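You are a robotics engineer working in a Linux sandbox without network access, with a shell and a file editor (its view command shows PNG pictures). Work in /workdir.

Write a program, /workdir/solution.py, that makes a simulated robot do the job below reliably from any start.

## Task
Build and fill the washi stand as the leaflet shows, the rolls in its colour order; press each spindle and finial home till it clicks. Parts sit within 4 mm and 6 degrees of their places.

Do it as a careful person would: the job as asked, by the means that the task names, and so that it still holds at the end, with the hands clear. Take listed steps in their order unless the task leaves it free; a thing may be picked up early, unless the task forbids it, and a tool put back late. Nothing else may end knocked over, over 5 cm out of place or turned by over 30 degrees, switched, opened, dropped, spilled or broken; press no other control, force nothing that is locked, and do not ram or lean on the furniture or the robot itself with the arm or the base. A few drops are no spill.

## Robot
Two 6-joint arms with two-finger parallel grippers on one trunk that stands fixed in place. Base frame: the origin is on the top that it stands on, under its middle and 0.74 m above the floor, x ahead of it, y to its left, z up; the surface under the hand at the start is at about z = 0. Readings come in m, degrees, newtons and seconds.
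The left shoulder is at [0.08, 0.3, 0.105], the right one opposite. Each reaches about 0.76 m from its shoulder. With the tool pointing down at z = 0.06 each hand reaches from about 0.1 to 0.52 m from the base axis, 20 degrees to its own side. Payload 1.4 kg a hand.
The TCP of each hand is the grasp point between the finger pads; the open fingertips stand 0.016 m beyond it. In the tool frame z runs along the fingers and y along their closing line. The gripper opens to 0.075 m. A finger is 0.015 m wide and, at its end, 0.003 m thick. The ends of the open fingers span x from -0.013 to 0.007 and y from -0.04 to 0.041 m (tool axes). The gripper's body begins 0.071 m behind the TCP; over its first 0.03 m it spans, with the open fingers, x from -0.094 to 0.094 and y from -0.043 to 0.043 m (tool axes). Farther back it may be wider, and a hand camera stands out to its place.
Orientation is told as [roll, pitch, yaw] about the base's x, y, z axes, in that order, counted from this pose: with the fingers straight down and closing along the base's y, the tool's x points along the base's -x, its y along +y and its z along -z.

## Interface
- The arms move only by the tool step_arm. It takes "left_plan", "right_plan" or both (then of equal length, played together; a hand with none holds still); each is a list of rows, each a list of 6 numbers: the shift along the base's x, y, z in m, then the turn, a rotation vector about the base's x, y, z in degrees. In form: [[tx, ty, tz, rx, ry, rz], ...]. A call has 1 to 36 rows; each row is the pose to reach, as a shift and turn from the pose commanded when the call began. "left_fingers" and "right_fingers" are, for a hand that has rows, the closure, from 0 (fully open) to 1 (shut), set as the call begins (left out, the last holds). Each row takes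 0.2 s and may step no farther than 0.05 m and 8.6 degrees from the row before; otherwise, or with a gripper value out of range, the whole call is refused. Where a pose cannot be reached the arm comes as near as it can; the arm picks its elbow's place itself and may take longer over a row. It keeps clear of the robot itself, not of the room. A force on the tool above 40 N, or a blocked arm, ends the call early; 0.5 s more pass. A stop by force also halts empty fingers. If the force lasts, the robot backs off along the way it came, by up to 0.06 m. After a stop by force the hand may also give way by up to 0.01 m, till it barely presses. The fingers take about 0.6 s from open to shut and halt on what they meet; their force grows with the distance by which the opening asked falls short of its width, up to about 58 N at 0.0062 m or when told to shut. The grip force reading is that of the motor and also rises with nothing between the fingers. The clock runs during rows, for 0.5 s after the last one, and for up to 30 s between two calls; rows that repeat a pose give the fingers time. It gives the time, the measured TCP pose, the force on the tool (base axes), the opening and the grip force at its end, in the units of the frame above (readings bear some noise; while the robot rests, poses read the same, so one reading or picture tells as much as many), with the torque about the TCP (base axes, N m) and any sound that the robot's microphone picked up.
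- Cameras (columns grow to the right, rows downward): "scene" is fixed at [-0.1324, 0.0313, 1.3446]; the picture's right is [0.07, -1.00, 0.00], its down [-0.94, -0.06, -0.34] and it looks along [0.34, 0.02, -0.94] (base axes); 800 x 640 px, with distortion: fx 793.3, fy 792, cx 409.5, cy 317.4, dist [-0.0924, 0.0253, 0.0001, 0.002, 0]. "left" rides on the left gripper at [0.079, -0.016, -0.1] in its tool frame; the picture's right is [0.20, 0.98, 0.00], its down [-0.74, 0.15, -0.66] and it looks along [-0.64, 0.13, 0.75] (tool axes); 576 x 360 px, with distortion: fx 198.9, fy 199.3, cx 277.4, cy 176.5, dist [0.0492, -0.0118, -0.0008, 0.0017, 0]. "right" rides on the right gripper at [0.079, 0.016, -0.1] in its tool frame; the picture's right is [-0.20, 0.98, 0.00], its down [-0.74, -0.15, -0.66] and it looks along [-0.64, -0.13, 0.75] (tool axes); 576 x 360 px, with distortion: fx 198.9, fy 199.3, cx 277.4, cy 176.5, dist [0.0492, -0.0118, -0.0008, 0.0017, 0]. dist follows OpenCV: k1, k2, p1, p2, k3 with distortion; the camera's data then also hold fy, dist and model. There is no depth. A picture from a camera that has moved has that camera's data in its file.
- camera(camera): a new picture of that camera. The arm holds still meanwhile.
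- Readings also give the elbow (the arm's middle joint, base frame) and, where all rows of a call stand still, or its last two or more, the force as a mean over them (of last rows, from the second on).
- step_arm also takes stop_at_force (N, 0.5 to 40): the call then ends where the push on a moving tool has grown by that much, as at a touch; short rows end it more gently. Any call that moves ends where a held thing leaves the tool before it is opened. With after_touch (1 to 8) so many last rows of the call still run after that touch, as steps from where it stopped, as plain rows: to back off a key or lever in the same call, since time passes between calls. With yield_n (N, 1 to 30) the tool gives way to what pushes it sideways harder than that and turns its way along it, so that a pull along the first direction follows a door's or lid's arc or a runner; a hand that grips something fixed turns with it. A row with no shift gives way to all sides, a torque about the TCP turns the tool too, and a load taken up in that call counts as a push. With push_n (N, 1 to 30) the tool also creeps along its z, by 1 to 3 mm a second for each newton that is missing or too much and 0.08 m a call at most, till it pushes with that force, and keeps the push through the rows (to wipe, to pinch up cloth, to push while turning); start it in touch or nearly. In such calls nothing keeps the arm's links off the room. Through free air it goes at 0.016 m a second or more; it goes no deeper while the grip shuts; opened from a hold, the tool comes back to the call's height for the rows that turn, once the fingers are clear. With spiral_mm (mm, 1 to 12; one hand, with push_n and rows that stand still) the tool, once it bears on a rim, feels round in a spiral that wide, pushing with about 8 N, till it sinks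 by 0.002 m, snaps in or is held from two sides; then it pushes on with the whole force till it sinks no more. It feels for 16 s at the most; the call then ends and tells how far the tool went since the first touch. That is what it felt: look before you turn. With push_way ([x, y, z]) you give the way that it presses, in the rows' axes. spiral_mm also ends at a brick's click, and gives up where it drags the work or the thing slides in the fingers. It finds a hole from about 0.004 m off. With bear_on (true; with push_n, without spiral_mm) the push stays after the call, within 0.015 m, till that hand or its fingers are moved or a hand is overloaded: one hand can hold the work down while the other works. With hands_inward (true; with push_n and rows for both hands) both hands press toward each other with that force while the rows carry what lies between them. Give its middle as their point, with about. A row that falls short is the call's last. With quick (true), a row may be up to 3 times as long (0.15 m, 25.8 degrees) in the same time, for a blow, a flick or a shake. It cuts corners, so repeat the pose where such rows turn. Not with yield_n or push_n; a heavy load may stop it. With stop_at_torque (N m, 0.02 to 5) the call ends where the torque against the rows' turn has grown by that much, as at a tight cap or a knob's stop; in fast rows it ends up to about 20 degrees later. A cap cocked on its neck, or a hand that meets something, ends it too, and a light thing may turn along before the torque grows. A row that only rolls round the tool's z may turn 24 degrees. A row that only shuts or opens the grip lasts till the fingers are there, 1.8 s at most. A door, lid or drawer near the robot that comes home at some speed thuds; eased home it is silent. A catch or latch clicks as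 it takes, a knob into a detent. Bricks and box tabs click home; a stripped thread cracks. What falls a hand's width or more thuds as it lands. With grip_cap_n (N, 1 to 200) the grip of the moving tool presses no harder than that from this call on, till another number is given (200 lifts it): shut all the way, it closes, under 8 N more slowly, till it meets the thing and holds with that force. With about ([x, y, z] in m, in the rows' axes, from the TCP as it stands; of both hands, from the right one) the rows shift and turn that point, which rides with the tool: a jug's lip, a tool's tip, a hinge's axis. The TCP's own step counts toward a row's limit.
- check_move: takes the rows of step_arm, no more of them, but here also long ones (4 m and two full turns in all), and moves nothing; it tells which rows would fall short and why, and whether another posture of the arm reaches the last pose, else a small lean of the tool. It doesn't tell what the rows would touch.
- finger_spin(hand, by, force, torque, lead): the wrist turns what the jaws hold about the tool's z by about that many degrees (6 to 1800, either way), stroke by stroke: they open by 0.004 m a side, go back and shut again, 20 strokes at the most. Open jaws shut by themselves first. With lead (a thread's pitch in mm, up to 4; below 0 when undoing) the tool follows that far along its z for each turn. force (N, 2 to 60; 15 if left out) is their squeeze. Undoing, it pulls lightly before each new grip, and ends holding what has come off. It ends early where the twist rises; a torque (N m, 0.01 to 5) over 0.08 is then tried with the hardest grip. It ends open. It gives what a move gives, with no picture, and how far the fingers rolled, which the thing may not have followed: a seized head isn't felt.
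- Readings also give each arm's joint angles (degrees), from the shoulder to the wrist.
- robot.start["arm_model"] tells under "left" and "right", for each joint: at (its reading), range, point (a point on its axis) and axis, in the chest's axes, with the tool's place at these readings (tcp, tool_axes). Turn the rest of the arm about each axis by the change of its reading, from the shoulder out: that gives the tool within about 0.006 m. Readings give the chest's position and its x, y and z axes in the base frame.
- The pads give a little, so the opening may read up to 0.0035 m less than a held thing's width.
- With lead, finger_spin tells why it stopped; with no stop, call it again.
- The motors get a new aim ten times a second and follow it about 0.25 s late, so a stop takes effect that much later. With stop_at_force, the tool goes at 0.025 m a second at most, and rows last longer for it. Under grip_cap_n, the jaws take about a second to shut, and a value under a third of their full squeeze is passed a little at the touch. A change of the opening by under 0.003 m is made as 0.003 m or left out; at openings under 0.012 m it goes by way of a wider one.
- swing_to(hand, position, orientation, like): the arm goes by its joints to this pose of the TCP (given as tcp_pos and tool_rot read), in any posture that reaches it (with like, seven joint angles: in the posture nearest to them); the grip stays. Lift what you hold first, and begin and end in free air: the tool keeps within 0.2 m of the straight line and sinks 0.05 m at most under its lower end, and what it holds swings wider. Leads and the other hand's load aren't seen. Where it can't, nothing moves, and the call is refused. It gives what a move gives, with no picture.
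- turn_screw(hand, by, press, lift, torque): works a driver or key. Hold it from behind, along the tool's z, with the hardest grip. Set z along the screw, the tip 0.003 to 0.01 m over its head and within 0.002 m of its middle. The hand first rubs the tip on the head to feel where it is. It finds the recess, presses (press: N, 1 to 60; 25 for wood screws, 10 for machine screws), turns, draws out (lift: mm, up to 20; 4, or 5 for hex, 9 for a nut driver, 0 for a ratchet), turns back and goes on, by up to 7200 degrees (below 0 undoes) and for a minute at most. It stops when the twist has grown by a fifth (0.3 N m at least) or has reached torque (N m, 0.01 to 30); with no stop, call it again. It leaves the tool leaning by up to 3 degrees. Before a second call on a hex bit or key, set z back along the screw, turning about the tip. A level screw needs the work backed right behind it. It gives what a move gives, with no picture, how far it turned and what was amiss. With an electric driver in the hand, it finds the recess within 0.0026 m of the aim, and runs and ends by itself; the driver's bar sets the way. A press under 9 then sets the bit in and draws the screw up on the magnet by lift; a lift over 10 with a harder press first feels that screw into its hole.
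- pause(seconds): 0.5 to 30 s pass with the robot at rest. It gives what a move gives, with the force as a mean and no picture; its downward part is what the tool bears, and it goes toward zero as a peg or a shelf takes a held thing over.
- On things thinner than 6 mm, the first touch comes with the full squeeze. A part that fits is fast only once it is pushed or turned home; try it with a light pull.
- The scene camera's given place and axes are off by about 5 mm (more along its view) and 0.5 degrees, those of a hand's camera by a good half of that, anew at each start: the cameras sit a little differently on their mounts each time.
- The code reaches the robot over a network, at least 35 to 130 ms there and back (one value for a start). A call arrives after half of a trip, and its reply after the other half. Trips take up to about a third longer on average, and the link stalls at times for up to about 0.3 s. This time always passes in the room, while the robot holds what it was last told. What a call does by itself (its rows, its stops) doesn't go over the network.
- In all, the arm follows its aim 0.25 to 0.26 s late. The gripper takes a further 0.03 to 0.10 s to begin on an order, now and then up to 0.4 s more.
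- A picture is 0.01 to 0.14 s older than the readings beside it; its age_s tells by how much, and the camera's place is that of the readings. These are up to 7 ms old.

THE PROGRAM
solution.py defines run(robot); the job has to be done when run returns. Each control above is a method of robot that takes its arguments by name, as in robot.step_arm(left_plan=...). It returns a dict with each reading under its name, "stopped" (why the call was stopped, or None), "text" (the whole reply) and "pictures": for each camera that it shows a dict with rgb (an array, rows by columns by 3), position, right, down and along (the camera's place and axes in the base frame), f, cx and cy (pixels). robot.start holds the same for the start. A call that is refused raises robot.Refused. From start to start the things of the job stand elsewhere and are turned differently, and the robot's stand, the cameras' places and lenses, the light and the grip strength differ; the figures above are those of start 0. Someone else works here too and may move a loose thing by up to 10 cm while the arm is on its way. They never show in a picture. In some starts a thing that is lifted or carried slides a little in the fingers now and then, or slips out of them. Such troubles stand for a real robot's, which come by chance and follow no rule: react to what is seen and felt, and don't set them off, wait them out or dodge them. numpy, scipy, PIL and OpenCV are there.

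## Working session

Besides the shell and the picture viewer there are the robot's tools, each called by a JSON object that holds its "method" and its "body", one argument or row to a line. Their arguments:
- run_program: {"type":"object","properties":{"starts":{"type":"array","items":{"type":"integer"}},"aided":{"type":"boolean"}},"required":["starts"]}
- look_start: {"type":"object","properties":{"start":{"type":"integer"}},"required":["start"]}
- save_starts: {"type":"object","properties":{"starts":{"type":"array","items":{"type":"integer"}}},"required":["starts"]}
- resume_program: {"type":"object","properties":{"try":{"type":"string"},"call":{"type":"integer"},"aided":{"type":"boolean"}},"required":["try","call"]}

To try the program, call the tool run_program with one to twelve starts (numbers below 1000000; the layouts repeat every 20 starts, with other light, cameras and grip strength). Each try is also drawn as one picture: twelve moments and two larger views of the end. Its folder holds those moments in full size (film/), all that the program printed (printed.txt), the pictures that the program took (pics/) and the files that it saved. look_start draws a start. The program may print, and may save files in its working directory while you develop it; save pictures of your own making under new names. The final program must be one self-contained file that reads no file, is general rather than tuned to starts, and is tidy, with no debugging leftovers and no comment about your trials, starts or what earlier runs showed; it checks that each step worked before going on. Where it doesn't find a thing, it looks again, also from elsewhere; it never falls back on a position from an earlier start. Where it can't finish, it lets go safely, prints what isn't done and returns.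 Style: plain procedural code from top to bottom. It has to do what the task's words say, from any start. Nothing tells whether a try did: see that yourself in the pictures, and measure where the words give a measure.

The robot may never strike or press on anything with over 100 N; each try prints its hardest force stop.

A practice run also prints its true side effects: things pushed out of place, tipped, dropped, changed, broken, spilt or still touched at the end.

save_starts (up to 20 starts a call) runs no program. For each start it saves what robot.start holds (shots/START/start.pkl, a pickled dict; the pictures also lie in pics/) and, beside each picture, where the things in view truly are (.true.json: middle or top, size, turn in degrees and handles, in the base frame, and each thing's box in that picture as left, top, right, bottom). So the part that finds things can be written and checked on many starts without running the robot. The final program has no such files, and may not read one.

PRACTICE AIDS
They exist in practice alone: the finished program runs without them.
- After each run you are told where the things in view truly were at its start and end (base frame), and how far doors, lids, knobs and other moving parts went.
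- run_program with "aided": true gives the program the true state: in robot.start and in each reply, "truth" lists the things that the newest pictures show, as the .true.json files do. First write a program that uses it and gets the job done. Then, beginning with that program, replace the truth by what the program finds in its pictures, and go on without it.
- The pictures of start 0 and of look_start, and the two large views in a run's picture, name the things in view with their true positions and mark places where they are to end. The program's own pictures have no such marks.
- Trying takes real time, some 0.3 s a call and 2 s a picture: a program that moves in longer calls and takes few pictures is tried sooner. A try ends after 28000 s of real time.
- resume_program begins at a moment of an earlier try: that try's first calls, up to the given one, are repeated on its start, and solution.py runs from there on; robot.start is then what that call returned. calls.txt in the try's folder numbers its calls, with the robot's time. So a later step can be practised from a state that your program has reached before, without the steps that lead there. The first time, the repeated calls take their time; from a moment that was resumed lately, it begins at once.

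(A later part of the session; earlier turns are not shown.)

View /workdir/v/a.png

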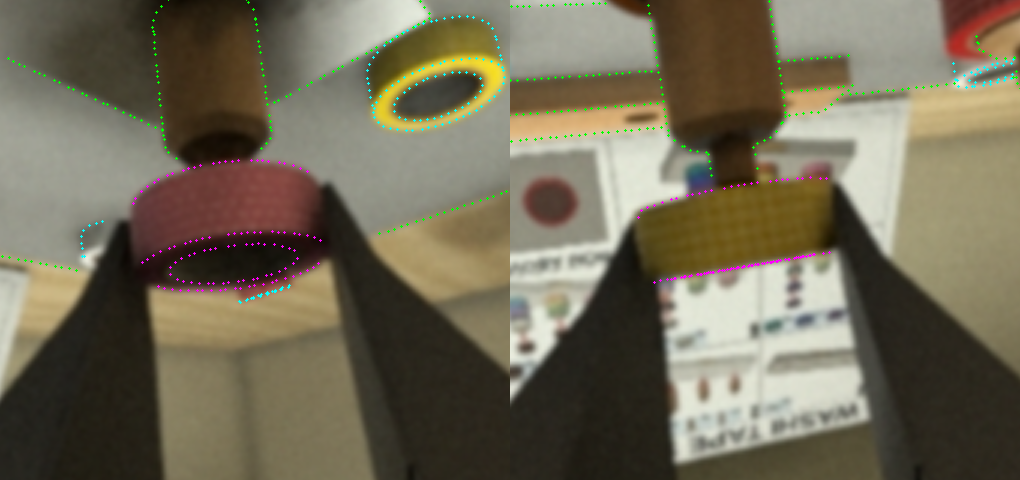

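```bash
cd /workdir; wc -l src/*.py; cat src/10_geometry.py
```

```text
  271 src/10_geometry.py
  250 src/20_edges.py
  158 src/30_arms.py
  313 src/35_finding.py
  188 src/40_motion.py
  149 src/50_grips.py
  300 src/60_handling.py
   85 src/70_run.py
 1714 total
"""Build and fill the washi tape stand.

The scene camera finds the board and the loose parts.  Each hand camera is fitted to the
edges of the board and the stand, which also teaches the program how far the arm's readings
are off.  Every part is then looked at, picked, measured in the fingers, steered over its
seat by eye, put on and checked.  Units are metres, radians where not said otherwise;
poses are 4 x 4 matrices.
"""
import cv2
import numpy as np
from scipy.spatial import ConvexHull
from scipy.spatial.transform import Rotation

# ---------------------------------------------------------------- the job and its things

SPINDLES = ['short', 'medium', 'tall']          # from the robot's left to its right
ROLLS = {'short': ['pink', 'red'],              # the leaflet's colour order, bottom first
         'medium': ['orange', 'yellow', 'green'],
         'tall': ['teal', 'blue', 'purple', 'black', 'white']}
FINIALS = {'short': 'finial 1', 'medium': 'finial 2', 'tall': 'finial 3'}
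PARTS = SPINDLES + [colour for size in SPINDLES for colour in ROLLS[size]] + list(FINIALS.values())

MAT_TOP, RACK_TOP, BASE_TOP = 0.007, 0.023, 0.029
BOARD_HALF, RACK_HALF, BASE_HALF = (0.16, 0.34), (0.0225, 0.105), (0.042, 0.12)
MAT_RIM, RACK_AHEAD, BASE_AHEAD, LEAFLET_AHEAD = 0.0047, 0.105, -0.075, 0.172
HOLE_AT = {'short': 0.078, 'medium': 0.0, 'tall': -0.078}
TENON_R = {'short': 0.005, 'medium': 0.0065, 'tall': 0.008}
BODY = {'short': 0.034, 'medium': 0.049, 'tall': 0.079}
TENON, STUD, STUD_R, SPINDLE_R = 0.015, 0.01, 0.005, 0.0127
ROLL_R, ROLL_BORE, ROLL_H = 0.0214, 0.0145, 0.015
FINIAL_R, FINIAL_H = 0.017, 0.023

# Each part is turned about its z axis.  Sections: (from z, to z, radius there, radius there).
SECTIONS = {'roll': [(-ROLL_H / 2, ROLL_H / 2, ROLL_R, ROLL_R)],
            'finial': [(0, 0.016, FINIAL_R, FINIAL_R), (0.016, FINIAL_H, FINIAL_R, 0.008)]}
for size in SPINDLES:
    PROFILE = [(-TENON, TENON_R[size] - 0.0015), (0.0015 - TENON, TENON_R[size]), (0, TENON_R[size]),
               (0, SPINDLE_R), (BODY[size] - 0.003, SPINDLE_R), (BODY[size], SPINDLE_R - 0.003),
               (BODY[size], STUD_R), (BODY[size] + STUD - 0.001, STUD_R), (BODY[size] + STUD, STUD_R - 0.001)]
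    SECTIONS[size] = [(z0, z1, r0, r1) for (z0, r0), (z1, r1) in zip(PROFILE, PROFILE[1:]) if z1 > z0]

# ---------------------------------------------------------------- the robot

SIDE, OTHER = {'left': 1, 'right': -1}, {'left': 'right', 'right': 'left'}
UPPER_ARM, FOREARM, WRIST, HAND, CRANK, ELBOW_BEND = 0.264, 0.2522, 0.0741, 0.1662, 0.044, 0.2403
JOINT_LOW = np.radians([-148, -88, 2, -88, -88, -118])
JOINT_HIGH = np.radians([148, 118, 175, 88, 88, 118])
JOINT_STIFFNESS = np.array([80, 80, 80, 10, 10, 10])        # N m per radian
FULL_OPENING, CAMERA_R = 0.075, 0.022
TOOL_DOWN = np.diag([-1.0, 1.0, -1.0])
# A finger's outline as its camera sees it, in the tool frame with y counted from the pad.
FINGER_FRONT = np.array([(6.2, 1.8, 19), (6.2, 7.5, -11.3), (6.2, 24, -50.5)]) / 1000
FINGER_BACK = np.array([(-5, -0.5, 16), (-52, 2.2, -36.5)]) / 1000

UP = np.array([0.0, 0.0, 1.0])


class Failed(Exception):
    """A step did not work; the text says why."""


# ---------------------------------------------------------------- poses

def unit(v):
    return v / (np.linalg.norm(v, axis=-1, keepdims=True) + 1e-12)


def turn(vector):
    vector = np.array(vector, float)
    return Rotation.from_rotvec(vector.reshape(-1, 3)).as_matrix().reshape(vector.shape + (3,))


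def turn_of(matrix):
    return Rotation.from_matrix(matrix[..., :3, :3]).as_rotvec()


def spin(axis, angle):
    return turn(np.multiply.outer(angle, np.eye(3)[axis]))


def frame(position, axes=np.eye(3)):
    position, axes = np.asarray(position, float), np.asarray(axes, float)
    pose = np.zeros(np.broadcast_shapes(position.shape[:-1], axes.shape[:-2]) + (4, 4))
    pose[..., :3, :3], pose[..., :3, 3], pose[..., 3, 3] = axes, position, 1
    return pose


def frame_along(position, axis):
    x = unit(np.cross(axis, [0, 1, 0] if abs(axis[1]) < 0.8 else [1, 0, 0]))
    return frame(position, np.column_stack([x, np.cross(unit(axis), x), unit(axis)]))


def inverse(pose):
    return np.linalg.inv(pose)


def place(pose, points):
    """Points given in a frame (or in a stack of frames), in the world."""
    points = np.asarray(points, float)
    if pose.ndim == 2:
        return points @ pose[:3, :3].T + pose[:3, 3]
    return points @ np.swapaxes(pose[..., :3, :3], -1, -2) + pose[..., None, :3, 3]


def raised(pose, height):
    return frame(np.multiply.outer(height, UP)) @ pose


def nudge(step, pivot):
    """The motion that turns by step[:3] about the pivot and then shifts by step[3:]."""
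    axes = turn(step[:3])
    return frame(pivot - axes @ pivot + step[3:], axes)


def difference(pose, other):
    """The step that nudges the other pose, about its own origin, onto this one."""
    return np.r_[turn_of(pose[:3, :3] @ other[:3, :3].T), pose[:3, 3] - other[:3, 3]]


def tool_axes(heading, tilt):
    """Fingers down, camera behind them; then tilted so that they point along the heading."""
    return spin(2, heading) @ spin(1, -np.asarray(tilt, float)) @ TOOL_DOWN


# ---------------------------------------------------------------- arm kinematics

def arm_chain(hand, joints):
    """The tool's pose, and the shoulder, elbow and the two wrist points."""
    swing, shoulder, elbow, pitch, yaw, roll = np.moveaxis(joints, -1, 0)
    plane = spin(2, swing)
    points = [np.array([0.06, 0.3 * SIDE[hand], 0.105]) + 0.02 * plane[..., 0]]
    for length, slope in [(UPPER_ARM, shoulder), (FOREARM, shoulder + elbow - ELBOW_BEND),
                          (WRIST, shoulder + elbow + pitch)]:
        link = plane @ spin(1, slope)
        points.append(points[-1] + length * link[..., 2])
    axes = link @ spin(0, -yaw) @ spin(2, roll)
    tool = frame(points[-1] + HAND * axes[..., 2] + CRANK * axes[..., 0], axes)
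    return tool, np.stack(points, -2)


def arm_joints(hand, tool):
    """Joint angles for a tool pose; the elbow comes out straight where it is too far."""
    x, z = tool[..., :3, 0], tool[..., :3, 2]
    wrist = tool[..., :3, 3] - HAND * z - CRANK * x - [0.06, 0.3 * SIDE[hand], 0.105]
    swing = np.arctan2(wrist[..., 1], wrist[..., 0])
    plane = spin(2, swing)
    yaw = np.arcsin(np.clip((z * plane[..., 1]).sum(-1), -1, 1))
    slope = np.arctan2((z * plane[..., 0]).sum(-1), z[..., 2]) % (2 * np.pi)
    out = np.hypot(wrist[..., 0], wrist[..., 1]) - 0.02 - WRIST * np.sin(slope)
    up = wrist[..., 2] - WRIST * np.cos(slope)
    bend = np.arccos(np.clip((out**2 + up**2 - UPPER_ARM**2 - FOREARM**2)
                             / (2 * UPPER_ARM * FOREARM), -1, 1))
    shoulder = np.arctan2(out, up) - np.arctan2(FOREARM * np.sin(bend),
                                                UPPER_ARM + FOREARM * np.cos(bend))
    unrolled = (plane @ spin(1, slope))[..., 0]
    roll = np.arctan2((x * np.cross(z, unrolled)).sum(-1), (x * unrolled).sum(-1))
    elbow = bend + ELBOW_BEND
    return np.stack([swing, shoulder, elbow, slope - shoulder - elbow, yaw, roll], -1)


def joint_torques(hand, tool, point):
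    """What each joint has to bring up for the tool to press down with 1 N at a point that it carries."""
    joints, local = arm_joints(hand, tool), inverse(tool) @ np.r_[point, 1]
    heights = [(arm_chain(hand, joints + 1e-5 * row)[0][..., 2, :] * local).sum(-1) for row in np.eye(6)]
    return (np.stack(heights, -1) - (arm_chain(hand, joints)[0][..., 2, :] * local).sum(-1)[..., None]) / -1e-5


def joint_room(joints):
    """Degrees left to the nearest joint limit or to a nearly straight elbow."""
    room = np.minimum(joints - JOINT_LOW, JOINT_HIGH - joints).min(-1)
    return np.degrees(np.minimum(room, joints[..., 2] - ELBOW_BEND - 0.3))


# ---------------------------------------------------------------- solids
# A solid is ('hull', planes) or ('turned', pose, sections, bore radius).

def hull(points):
    return ('hull', np.unique(ConvexHull(points).equations.round(9), axis=0))


def box(pose, low, high):
    return hull(place(pose, [(x, y, z) for x in (low[0], high[0]) for y in (low[1], high[1])
                             for z in (low[2], high[2])]))


def slab(pose, half, top):
    return box(pose, (-half[0], -half[1], -0.05), (half[0], half[1], top))


def rod(start, end, radius):
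    return ('turned', frame_along(start, end - start), [(0, np.linalg.norm(end - start), radius, radius)], 0)


def kind_of(name):
    return name if name in SPINDLES else 'finial' if name in FINIALS.values() else 'roll'


def width_of(name):
    return 2 * max(section[2] for section in SECTIONS[kind_of(name)])


def part_solids(name, pose):
    return [('turned', pose, SECTIONS[kind_of(name)], ROLL_BORE if kind_of(name) == 'roll' else 0)]


def distance_to(points, solids):
    """For each point, about how far it lies outside the nearest solid."""
    nearest = np.full(points.shape[:-1], 1.0)
    for solid in solids:
        if solid[0] == 'hull':
            nearest = np.minimum(nearest, (points @ solid[1][:, :3].T + solid[1][:, 3]).max(-1))
            continue
        _, pose, sections, _ = solid
        local = (points - pose[:3, 3]) @ pose[:3, :3]
        out = np.hypot(local[..., 0], local[..., 1])
        for z0, z1, r0, r1 in sections:
            if z1 - z0 > 0.002:
                across, along = out - max(r0, r1), np.abs(local[..., 2] - (z0 + z1) / 2) - (z1 - z0) / 2
                nearest = np.minimum(nearest, np.where((across > 0) & (along > 0), np.hypot(across, along),
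                                                       np.maximum(across, along)))
    return nearest


def hidden(points, eye, solids, grow):
    """Which points the solids, grown by so much, hide from the eye."""
    covered = np.zeros(len(points), bool)
    for solid in solids:
        if solid[0] == 'hull':
            outside = points @ solid[1][:, :3].T + solid[1][:, 3] - grow
            rate = (eye - points) @ solid[1][:, :3].T + 1e-12
            enter = np.where(rate < 0, -outside / rate, 0).max(1, initial=0)
            leave = np.where(rate > 0, -outside / rate, 1).min(1, initial=1)
            covered |= enter < leave
            continue
        _, pose, sections, bore = solid
        start, way = (points - pose[:3, 3]) @ pose[:3, :3], (eye - points) @ pose[:3, :3] + 1e-9
        speed = np.hypot(way[:, 0], way[:, 1])
        nearest = -(start[:, :2] * way[:, :2]).sum(1) / speed**2
        miss = np.hypot(*(start + nearest[:, None] * way).T[:2])
        if not (miss < np.max(sections, 0)[2:].max() + grow).any():
            continue
        # Along each ray: where it enters and leaves a section's slab, and where it cuts deepest.
        z0, z1, r0, r1 = np.array(sections).T[..., None]
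        ends = (np.array([z0 - grow * (z0 == z0[0]), z1 + grow * (z1 == z1[-1])]) - start[:, 2]) / way[:, 2]
        enter, leave = np.maximum(ends.min(0), 0), np.minimum(ends.max(0), 1)
        taper = (r1 - r0) / (z1 - z0)
        widening = taper * way[:, 2]
        deepest = nearest + widening * miss / speed / np.sqrt(np.maximum(speed**2 - widening**2, 1e-14))
        along = np.array([enter, leave, np.clip(deepest, enter, leave)])
        out = np.hypot(miss, (along - nearest) * speed)
        within = out[2] < r0 + taper * (start[:, 2] + along[2] * way[:, 2] - z0) + grow
        covered |= ((enter < leave) & within & (out.max(0) > (bore - grow if bore else -1))).any(0)
    return covered


def gripper_pieces(opening):
    """Corners of the convex pieces of fingers and palm, in the tool frame."""
    tip = [(6.5, 0, 19), (6.5, 2.5, 19), (-5, 0, 16), (-5, 2.5, 16)]
    middle = [(6.5, 0, -11), (6.5, 7.5, -11), (-28, 0, -11), (-28, 4, -11)]
    knee = [(6.5, 0, -51), (6.5, 25, -51), (-64, 0, -51), (-64, 12, -51)]
    root = [(6.5, 0, -70), (6.5, 25, -70), (-94, 0, -66), (-94, 20, -66)]
    pieces = [(np.array(a + b) / 1000 + [0, opening / 2, 0]) * [1, side, 1] for side in (1, -1)
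              for a, b in [(tip, middle), (middle, knee), (knee, root)]]
    palm = [(x, y, z) for x in (-94, 6.5) for y in (-47, 47) for z in (-59, -105)]
    return pieces + [np.array(palm) / 1000]


def gripper_solids(tool, opening):
    return [hull(place(tool, piece)) for piece in gripper_pieces(opening)]
```

```bash
cd /workdir; cat src/20_edges.py src/30_arms.py
```

```text
# ---------------------------------------------------------------- outlines
# An outline is an array of rows: a point on an edge, the step to the next such point, and
# the way into the wood.  The longer that last is, up to 1, the more the edge is sought as a
# border of wood rather than as any change of colour.

def line(start, end, wood=np.zeros(3)):
    start, end = np.asarray(start, float), np.asarray(end, float)
    count = max(int(np.linalg.norm(end - start) / 0.0015), 2)
    points = start + np.outer((np.arange(count) + 0.5) / count, end - start)
    return np.stack(np.broadcast_arrays(points, (end - start) / count, wood), 1)


def circle(centre, radius):
    count = max(int(radius * 5000), 16)
    angle = np.arange(count) * 2 * np.pi / count
    out = radius * np.column_stack([np.cos(angle), np.sin(angle), 0 * angle])
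    return np.stack([out + centre, np.cross(UP, out) * 2 * np.pi / count, 0 * out], 1)


def rectangle(half, height, wood_inside=0):
    corners = np.array([(1, 1, 1), (-1, 1, 1), (-1, -1, 1), (1, -1, 1)]) * [*half, height]
    return np.vstack([line(a, b, wood_inside * np.cross(UP, unit(b - a)))
                      for a, b in zip(corners, np.roll(corners, -1, 0))])


def carried(pose, outline):
    return outline @ pose[:3, :3].T + np.outer([1, 0, 0], pose[:3, 3])


def part_outline(name, pose, eye, wood=0.0):
    """A roll's rims and flanks, or another part's silhouette, as seen from the eye."""
    eye = place(inverse(pose), eye)
    toward = unit(eye * [1, 1, 0])
    edges, rim = [], None
    for z0, z1, r0, r1 in SECTIONS[kind_of(name)]:
        pieces = [circle(z * UP, r) for z, r in [(z0, r0), (z1, r1)] if (z, r) != rim]
        rim = z1, r1
        graze = (r0 + (r1 - r0) * (eye[2] - z0) / (z1 - z0)) / (np.hypot(*eye[:2]) + 1e-9)
        for side in (1, -1) if abs(graze) < 1 else ():
            out = graze * toward + side * np.sqrt(1 - graze**2) * np.cross(UP, toward)
            pieces.append(line(r0 * out + z0 * UP, r1 * out + z1 * UP))
        edges.append(np.vstack(pieces))
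        edges[-1][:, 2] = wood * unit(UP * (z0 + z1) / 2 - edges[-1][:, 0])
    edges = np.vstack(edges)
    if kind_of(name) == 'roll':
        return carried(pose, np.vstack([edges, circle(UP * np.sign(eye[2]) * ROLL_H / 2, ROLL_BORE)]))
    behind = edges[:, 0] + 0.1 * unit(edges[:, 0] - eye)
    return carried(pose, edges[~hidden(behind, eye, part_solids(name, np.eye(4)), -0.0003)])


def board_outline(board):
    mat = rectangle(np.subtract(BOARD_HALF, MAT_RIM), MAT_TOP, -1)
    rack = np.vstack([rectangle(RACK_HALF, height, 1) for height in (MAT_TOP + 0.001, RACK_TOP)])
    return carried(board, np.vstack([mat, carried(frame([RACK_AHEAD, 0, 0]), rack)]))


def base_outline(base):
    holes = [circle([0, HOLE_AT[size], BASE_TOP], TENON_R[size] + 0.0002) for size in SPINDLES]
    return carried(base, np.vstack([rectangle(BASE_HALF, BASE_TOP)] + holes))


# ---------------------------------------------------------------- pictures

def slopes_of(image):
    return cv2.Sobel(image, -1, 1, 0) / 8, cv2.Sobel(image, -1, 0, 1) / 8


def with_wood(view, wood):
    """The view with this map of where the wood is."""
    rise = np.dstack(slopes_of(wood))
    rise /= np.maximum(np.linalg.norm(rise, axis=-1, keepdims=True), 0.04)
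    return dict(view, wood=wood, grain=np.dstack([view['grain'][..., :2], rise]))


def make_view(name, picture):
    """A picture with its camera's pose, smoothed colours and the direction of its edges."""
    left, _, right = np.linalg.svd(np.column_stack(
        [picture['right'], picture['down'], picture['along']]))
    image = cv2.GaussianBlur(picture['rgb'].astype(np.float32), (0, 0), 0.6)
    du, dv = slopes_of(image)
    uu, uv, vv = (du * du).sum(-1), (du * dv).sum(-1), (dv * dv).sum(-1)
    level = np.linalg.norm(image, axis=-1) + 60
    weight = np.minimum(np.sqrt(uu + vv) / level / 0.05, 1) / (uu + vv + 1e-6)
    view = {'name': name, 'camera': frame(picture['position'], left @ right), 'image': image,
            'grain': np.dstack([(uu - vv) * weight, 2 * uv * weight]), 'blockers': [],
            'focal': np.array([picture['f'], picture.get('fy', picture['f'])]),
            'centre': np.array([picture['cx'], picture['cy']]),
            'lens': np.array(picture.get('dist', np.zeros(5)), float)}
    return with_wood(view, image @ np.float32([1, 0.2, -1.2]) / level)


def project(view, points):
    local = (points - view['camera'][:3, 3]) @ view['camera'][:3, :3]
    x, y = np.moveaxis(local[..., :2] / np.maximum(local[..., 2:], 1e-3), -1, 0)
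    k1, k2, p1, p2, k3 = view['lens']
    r2 = np.minimum(x * x + y * y, 3.2)
    gain = 1 + k1 * r2 + k2 * r2**2 + k3 * r2**3
    bent = np.stack([x * gain + 2 * p1 * x * y + p2 * (r2 + 2 * x * x),
                     y * gain + 2 * p2 * x * y + p1 * (r2 + 2 * y * y)], -1)
    return bent * view['focal'] + view['centre']


def point_at(view, pixel, height):
    """Where the ray through a pixel meets a level plane."""
    flat = (np.asarray(pixel, float) - view['centre']) / view['focal']
    straight = cv2.undistortPoints(flat.reshape(1, 1, 2), np.eye(3), view['lens']).ravel()
    ray, eye = view['camera'][:3, :3] @ np.r_[straight, 1], view['camera'][:3, 3]
    return eye + ray * (height - eye[2]) / min(ray[2], -1e-3)


def in_picture(view, points):
    pixels, (height, width) = project(view, points), view['image'].shape[:2]
    ahead = (points - view['camera'][:3, 3]) @ view['camera'][:3, 2] > 0.02
    return ahead & (pixels > 3).all(-1) & (pixels < (width - 4, height - 4)).all(-1)


def sample(image, pixels):
    """The image's values at a table of pixel positions."""
    pixels = pixels.astype(np.float32)
    return cv2.remap(image, pixels[..., 0], pixels[..., 1], cv2.INTER_LINEAR,
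                     borderMode=cv2.BORDER_REPLICATE)


def visible_edges(view, outline, solids):
    """The stretches of an outline that can be seen, thinned to a point every few pixels."""
    outline = outline[in_picture(view, outline[:, 0])]
    pixels = project(view, outline[:, 0])
    length = np.linalg.norm(project(view, outline[:, 0] + outline[:, 1]) - pixels, axis=1)
    outline = outline[np.diff(np.floor(np.cumsum(np.minimum(length / 2.5, 1))), prepend=0) > 0]
    eye = view['camera'][:3, 3]
    return outline[~hidden(outline[:, 0], eye, solids, -0.0002)
                   & ~hidden(outline[:, 0], eye, view['blockers'], 0.0015)]


def as_seen(view, edges):
    """Pixels and normals of edge points, and on which side of each the wood is, if any."""
    pixels = project(view, edges[:, 0])
    normals = unit(project(view, edges[:, 0] + 0.1 * edges[:, 1]) - pixels)[:, ::-1] * [-1, 1]
    into_wood = project(view, edges[:, 0] + 0.001 * edges[:, 2]) - pixels
    return pixels, normals, np.sign((into_wood * normals).sum(1)) * np.linalg.norm(edges[:, 2], axis=1)


def grain_wanted(normals, wood):
    """What the picture's grain should be at edge points."""
    doubled = np.column_stack([normals[:, 0]**2 - normals[:, 1]**2, 2 * normals.prod(1)])
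    return np.hstack([doubled * (1 - np.abs(wood))[:, None], normals * wood[:, None]]).astype(np.float32)


def pixel_slopes(view, points, pivot):
    """How the points' pixels follow a nudge about the pivot."""
    motions = [np.cross(axis, points - pivot) for axis in np.eye(3)] + list(np.eye(3))
    return np.stack([project(view, points + 1e-5 * motion) - project(view, points)
                     for motion in motions], -1) / 1e-5


def edge_offsets(view, pixels, normals, wood, reach):
    """How far along each normal the picture has an edge, and how plain that edge is."""
    steps = np.arange(-reach - 1, reach + 1.01, 0.5)
    across = pixels[:, None] + steps[:, None] * normals[:, None]
    along = normals[:, None, ::-1] * [1, -1]
    colours, woods = (sum(sample(view[layer], across + k * along) for k in (-1, 0, 1)) / 3
                      for layer in ('image', 'wood'))
    change = np.linalg.norm(colours[:, 2:] - colours[:, :-2], axis=-1)
    change /= np.linalg.norm(colours, axis=-1).mean(1, keepdims=True) + 60
    change = (1 - np.abs(wood))[:, None] * change + wood[:, None] * (woods[:, 2:] - woods[:, :-2])
    inner = change[:, 1:-1]
    peaks = (inner >= change[:, :-2]) & (inner >= change[:, 2:])
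    merit = peaks * np.minimum(inner, 0.12) * np.exp(-(steps[2:-2] / (0.85 * reach))**2)
    best, rows = merit.argmax(1), np.arange(len(pixels))
    before, top, after = (change[rows, best + k] for k in range(3))
    between = 0.25 * np.clip((before - after) / np.minimum(before - 2 * top + after, -1e-9), -1, 1)
    return steps[best + 2] + between, np.clip((top * peaks.any(1) - 0.015) / 0.04, 0, 1)


def rough_fit(view, edges, pivot, spread):
    """Search the nudges within the spread for the one that lays most edges on the picture's."""
    edges = edges[::len(edges) // 300 + 1]
    pixels, normals, wood = as_seen(view, edges)
    wanted = grain_wanted(normals, wood).ravel() / len(edges)
    slopes = pixel_slopes(view, edges[:, 0], pivot) @ np.linalg.cholesky(spread)
    span = np.sqrt((slopes**2).sum((1, 2)).mean())
    chance = np.random.default_rng(0)
    tries = np.vstack([np.zeros(6), 1.2 * chance.normal(size=(int(min(100 * span**1.5, 8000)), 6))])
    for stage in range(int(np.clip(span, 4, 9))):
        blur = np.clip(span * 0.25 * 0.7**stage, 0.7, 4)
        grain = cv2.GaussianBlur(view['grain'], (0, 0), blur) * np.hypot(1, 0.6 * blur)
        moved = pixels + (tries @ slopes.reshape(-1, 6).T).reshape(len(tries), -1, 2)
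        merit = sample(grain, moved).reshape(len(tries), -1) @ wanted - 0.002 * (tries**2).sum(1)
        best = tries[np.argsort(-merit)[:20]]
        # New tries scatter least in the directions that shift the picture most.
        stiffness = np.einsum('nik,nil->kl', slopes, slopes) / len(edges) / blur**2 + 3 * np.eye(6)
        scatter = chance.multivariate_normal(np.zeros(6), np.linalg.inv(stiffness), 600)
        tries = np.vstack([best, np.repeat(best, 30, 0) + scatter * chance.random((600, 1))])
    return np.linalg.cholesky(spread) @ best[0]


def fit(view, edges_after, pivot, spread):
    """Nudge a model, within a spread (a covariance), till its edges lie on the picture's.

    edges_after(motion) gives the model's visible edges after a motion.  The result has that
    motion, its step, what the picture tells about the step (an information matrix), the
    number of edge points and the share of them that the picture bears out.
    """
    step, edges = np.zeros(6), edges_after(np.eye(4))
    result = {'motion': np.eye(4), 'step': step, 'told': np.zeros((6, 6)), 'count': 0, 'share': 0, 'merit': 0}
    if len(edges) < 12:
        return result
    step = rough_fit(view, edges, pivot, spread)
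    for reach in (2.5, 1.5):
        start = nudge(step, pivot)
        edges = edges_after(start)
        if len(edges) < 12:
            return result
        edges = carried(inverse(start), edges)
        for _ in range(4):
            moved = carried(nudge(step, pivot), edges)
            pixels, normals, wood = as_seen(view, moved)
            offsets, plain = edge_offsets(view, pixels, normals, wood, reach)
            weights = plain / (1 + (offsets / (0.45 * reach))**2)**2
            rows = np.einsum('nik,ni->nk', pixel_slopes(view, moved[:, 0], pivot + step[3:]), normals)
            told = rows.T @ (weights[:, None] * rows)
            step = np.linalg.solve(told + np.linalg.inv(spread),
                                   told @ step + rows.T @ (weights * offsets))
    return {'motion': nudge(step, pivot), 'step': step, 'told': told, 'count': len(edges),
            'share': np.mean((plain > 0.3) & (np.abs(offsets) < 0.8)),
            'merit': (sample(view['grain'], pixels[None])[0] * grain_wanted(normals, wood)).sum(1).mean()}


def spread_of(degrees, millimetres, axes=np.eye(3)):
    """A covariance of turns and shifts about and along the given axes."""
    spread = np.zeros((6, 6))
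    spread[:3, :3] = axes @ np.diag(np.radians(np.broadcast_to(degrees, 3))**2) @ axes.T
    spread[3:, 3:] = axes @ np.diag((np.broadcast_to(millimetres, 3) / 1000)**2) @ axes.T
    return spread


def middle_of(name, pose):
    sections = SECTIONS[kind_of(name)]
    return place(pose, UP * (sections[0][0] + sections[-1][1]) / 2)


def fit_part(view, name, pose, spread, solids, wood=0.0, pivot=None):
    """Fit one part among other solids; the result also has its pose."""
    def edges_after(motion):
        outline = part_outline(name, motion @ pose, view['camera'][:3, 3], wood)
        return visible_edges(view, outline, part_solids(name, motion @ pose) + solids)
    result = fit(view, edges_after, middle_of(name, pose) if pivot is None else pivot, spread)
    return dict(result, pose=result['motion'] @ pose)


# ---------------------------------------------------------------- what is known

world = {'board': None, 'base': None, 'parts': {}, 'fitted': [], 'grey': {}, 'clicks': 0, 'mirages': [], 'last seen': {},
         'handled': set(), 'hand': None}
arms = {}

# An arm's errors: joint zeros, tool turn and shift, foot shift and sag, which stay, and the
# play of the joints and the tool, which changes with every move.
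LASTING = np.r_[np.radians([1, 1.5, 1.5, 2.5, 2.5, 2.5, 0.4, 0.4, 0.4]), [0.008] * 6, 0.02, 0.02]
PASSING = np.r_[np.radians([0.15, 0.15, 0.2, 0.3, 0.3, 0.3]), [0.0008] * 3]


def note_pose(hand, read):
    """Take in the pose that a hand reads; what was known of its play fades as it moves."""
    joints, sizes = arm_joints(hand, read), np.r_[LASTING, PASSING]
    arm = arms.setdefault(hand, {'joints': joints, 'errors': 0 * sizes, 'doubt': np.diag(sizes**2),
                                 'holds': None, 'trued': False})
    kept = np.ones(len(sizes))
    kept[len(LASTING):] = np.exp(-np.abs(joints - arm['joints']).max() / 0.1 - 0.05)
    arm.update(read=read, joints=joints, errors=arm['errors'] * kept,
               doubt=arm['doubt'] * np.outer(kept, kept) + np.diag((1 - kept**2) * sizes**2))


def take_readings(reply):
    world['clicks'] += any(word in str(reply.get('heard')) for word in ('snap', 'click'))
    for hand in SIDE:
        if hand + '_tcp_pos' in reply:
            axes = Rotation.from_euler('xyz', reply[hand + '_tool_rot'], degrees=True).as_matrix()
            note_pose(hand, frame(reply[hand + '_tcp_pos'], axes @ TOOL_DOWN))
            arms[hand].update(opening=reply[hand + '_width'], force=np.array(reply[hand + '_wrist_force']))
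    return reply


def true_tool(hand, joints=None, errors=None):
    """Where the tool truly is when the joints read like this (left out: now)."""
    joints = arms[hand]['joints'] if joints is None else joints
    errors = arms[hand]['errors'] if errors is None else errors
    zeros, twist, shift, foot, sag, play, slack = np.split(errors, [6, 9, 12, 15, 17, 23])
    points = arm_chain(hand, joints)[1][..., :2]
    levers = np.linalg.norm(points[..., -1:, :] - points[..., :2, :], axis=-1) - 0.25
    tool = arm_chain(hand, joints + zeros + play + (sag * levers) @ np.eye(6)[1:3])[0]
    return frame(foot + slack) @ tool @ frame(shift, turn(twist))


def joints_for(hand, tool):
    """The joint readings at which the tool truly has this pose."""
    joints = arm_joints(hand, tool)
    for _ in range(4):
        joints = arm_joints(hand, tool @ inverse(true_tool(hand, joints))
                            @ arm_chain(hand, joints)[0])
    return joints


def seat_of(size):
    """The pose of a spindle that is home in the base."""
    return world['base'] @ frame([0, HOLE_AT[size], BASE_TOP])


def place_of(name):
    """A part's pose on the finished stand, and how far above that it comes clear."""
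    for size in SPINDLES:
        if name == size:
            return seat_of(size), TENON
        if name == FINIALS[size]:
            return raised(seat_of(size), BODY[size]), STUD
        if name in ROLLS[size]:
            below = ROLLS[size].index(name) * ROLL_H
            return raised(seat_of(size), below + ROLL_H / 2), BODY[size] + STUD - below


def loose_parts():
    return [name for name in PARTS if name not in world['fitted'] + held_parts()]


def held_parts():
    return [arm['holds'][0] for arm in arms.values() if arm['holds']]


def table_solids(but=()):
    """The board with its rack, the base and the parts that are not in a hand."""
    solids = [slab(world['board'], BOARD_HALF, MAT_TOP), slab(world['base'], BASE_HALF, BASE_TOP),
              slab(world['board'] @ frame([RACK_AHEAD, 0, 0]), RACK_HALF, RACK_TOP)]
    for name, pose in world['parts'].items():
        if name not in but and name not in held_parts():
            solids += part_solids(name, pose)
    return solids


def furniture():
    """The leaflet, the camera mast and the arms' feet."""
    leaflet = [(LEAFLET_AHEAD + x, y, z) for y in (-0.24, 0.24)
               for x, z in [(-0.003, 0), (0.138, 0.27), (0.3, 0.27), (0.3, 0)]]
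    feet = [rod(np.array([0.06, y, 0]), np.array([0.06, y, 0.14]), 0.048) for y in (0.3, -0.3)]
    return feet + [hull(place(world['board'], leaflet)), rod(0 * UP, 0.04 * UP, 0.05),
                   rod(0 * UP, 0.09 * UP, 0.04), rod(0 * UP, np.array([-0.1, 0, 0.7]), 0.03)]


def arm_solids(hand, tool=None):
    tool = true_tool(hand) if tool is None else tool
    links = arm_chain(hand, arm_joints(hand, tool))[1]
    return ([rod(a - 0.04 * unit(b - a), b + 0.04 * unit(b - a), 0.045) for a, b in zip(links, links[1:])]
            + [box(tool, (-0.097, -0.065, -0.19), (0.01, 0.065, 0.02)),
               box(tool, (0, -0.04, -0.135), (0.11, 0.04, -0.08))])


def fit_mount(view, hand):
    """Find the camera's true pose on the tool from the outline of the fingers in its picture."""
    given = inverse(arms[hand]['read']) @ view['camera']
    chains = [(chain + [0, arms[hand]['opening'] / 2, 0]) * [1, side, 1]
              for side in (1, -1) for chain in (FINGER_FRONT, FINGER_BACK)]
    outline = np.vstack([line(a, b)[2:-2] for chain in chains for a, b in zip(chain, chain[1:])])
    result = fit(dict(view, camera=given), lambda motion: carried(motion, outline),
                 given[:3, 3], spread_of(0.3, 3))
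    arms[hand].update(given=given, mount=inverse(result['motion']) @ given)


def settle_view(view, hand):
    """Fit a hand camera's picture to the board and the stand, and learn from the misfit."""
    arm = arms[hand]

    def aim():
        view['tool'] = true_tool(hand)
        view['camera'] = view['tool'] @ arm['mount']
        view['blockers'] = (gripper_solids(view['tool'], arm['opening']) + furniture()
                            + arm_solids(OTHER[hand]))
        if arm['holds']:
            view['blockers'] += part_solids(arm['holds'][0], view['tool'] @ arm['holds'][1])

    aim()
    tool, eye = view['tool'], view['camera'][:3, 3]
    slopes = np.column_stack([difference(true_tool(hand, errors=arm['errors'] + 1e-5 * row), tool)
                              for row in np.eye(len(arm['errors']))]) / 1e-5
    spread = slopes @ arm['doubt'] @ slopes.T
    outline = np.vstack([board_outline(world['board']), stand_outline(eye)])
    solids = table_solids()

    def edges_after(motion):
        back = inverse(motion)
        moved = dict(view, camera=back @ view['camera'], blockers=[])
        edges = carried(motion, visible_edges(moved, outline, solids))
        return edges[~hidden(edges[:, 0], eye, view['blockers'], 0.0015)]

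    result = fit(view, edges_after, tool[:3, 3], spread)
    if result['share'] < 0.55 and result['count'] > 150:
        wider = fit(view, edges_after, tool[:3, 3], 6 * spread)
        if wider['share'] > result['share'] + 0.15:
            result, spread, arm['doubt'] = wider, 6 * spread, 6 * arm['doubt']
    view['settled'] = result['share'] > 0.45 and result['count'] > 60
    if view['settled']:
        step = difference(inverse(result['motion']) @ tool, tool)
        gain = arm['doubt'] @ slopes.T @ np.linalg.inv(spread)
        left_over = np.linalg.inv(np.linalg.inv(spread) + result['told'] / 2)
        arm['errors'] = arm['errors'] + gain @ step
        arm['doubt'] = arm['doubt'] - gain @ (spread - left_over) @ gain.T
        aim()
    return view
```

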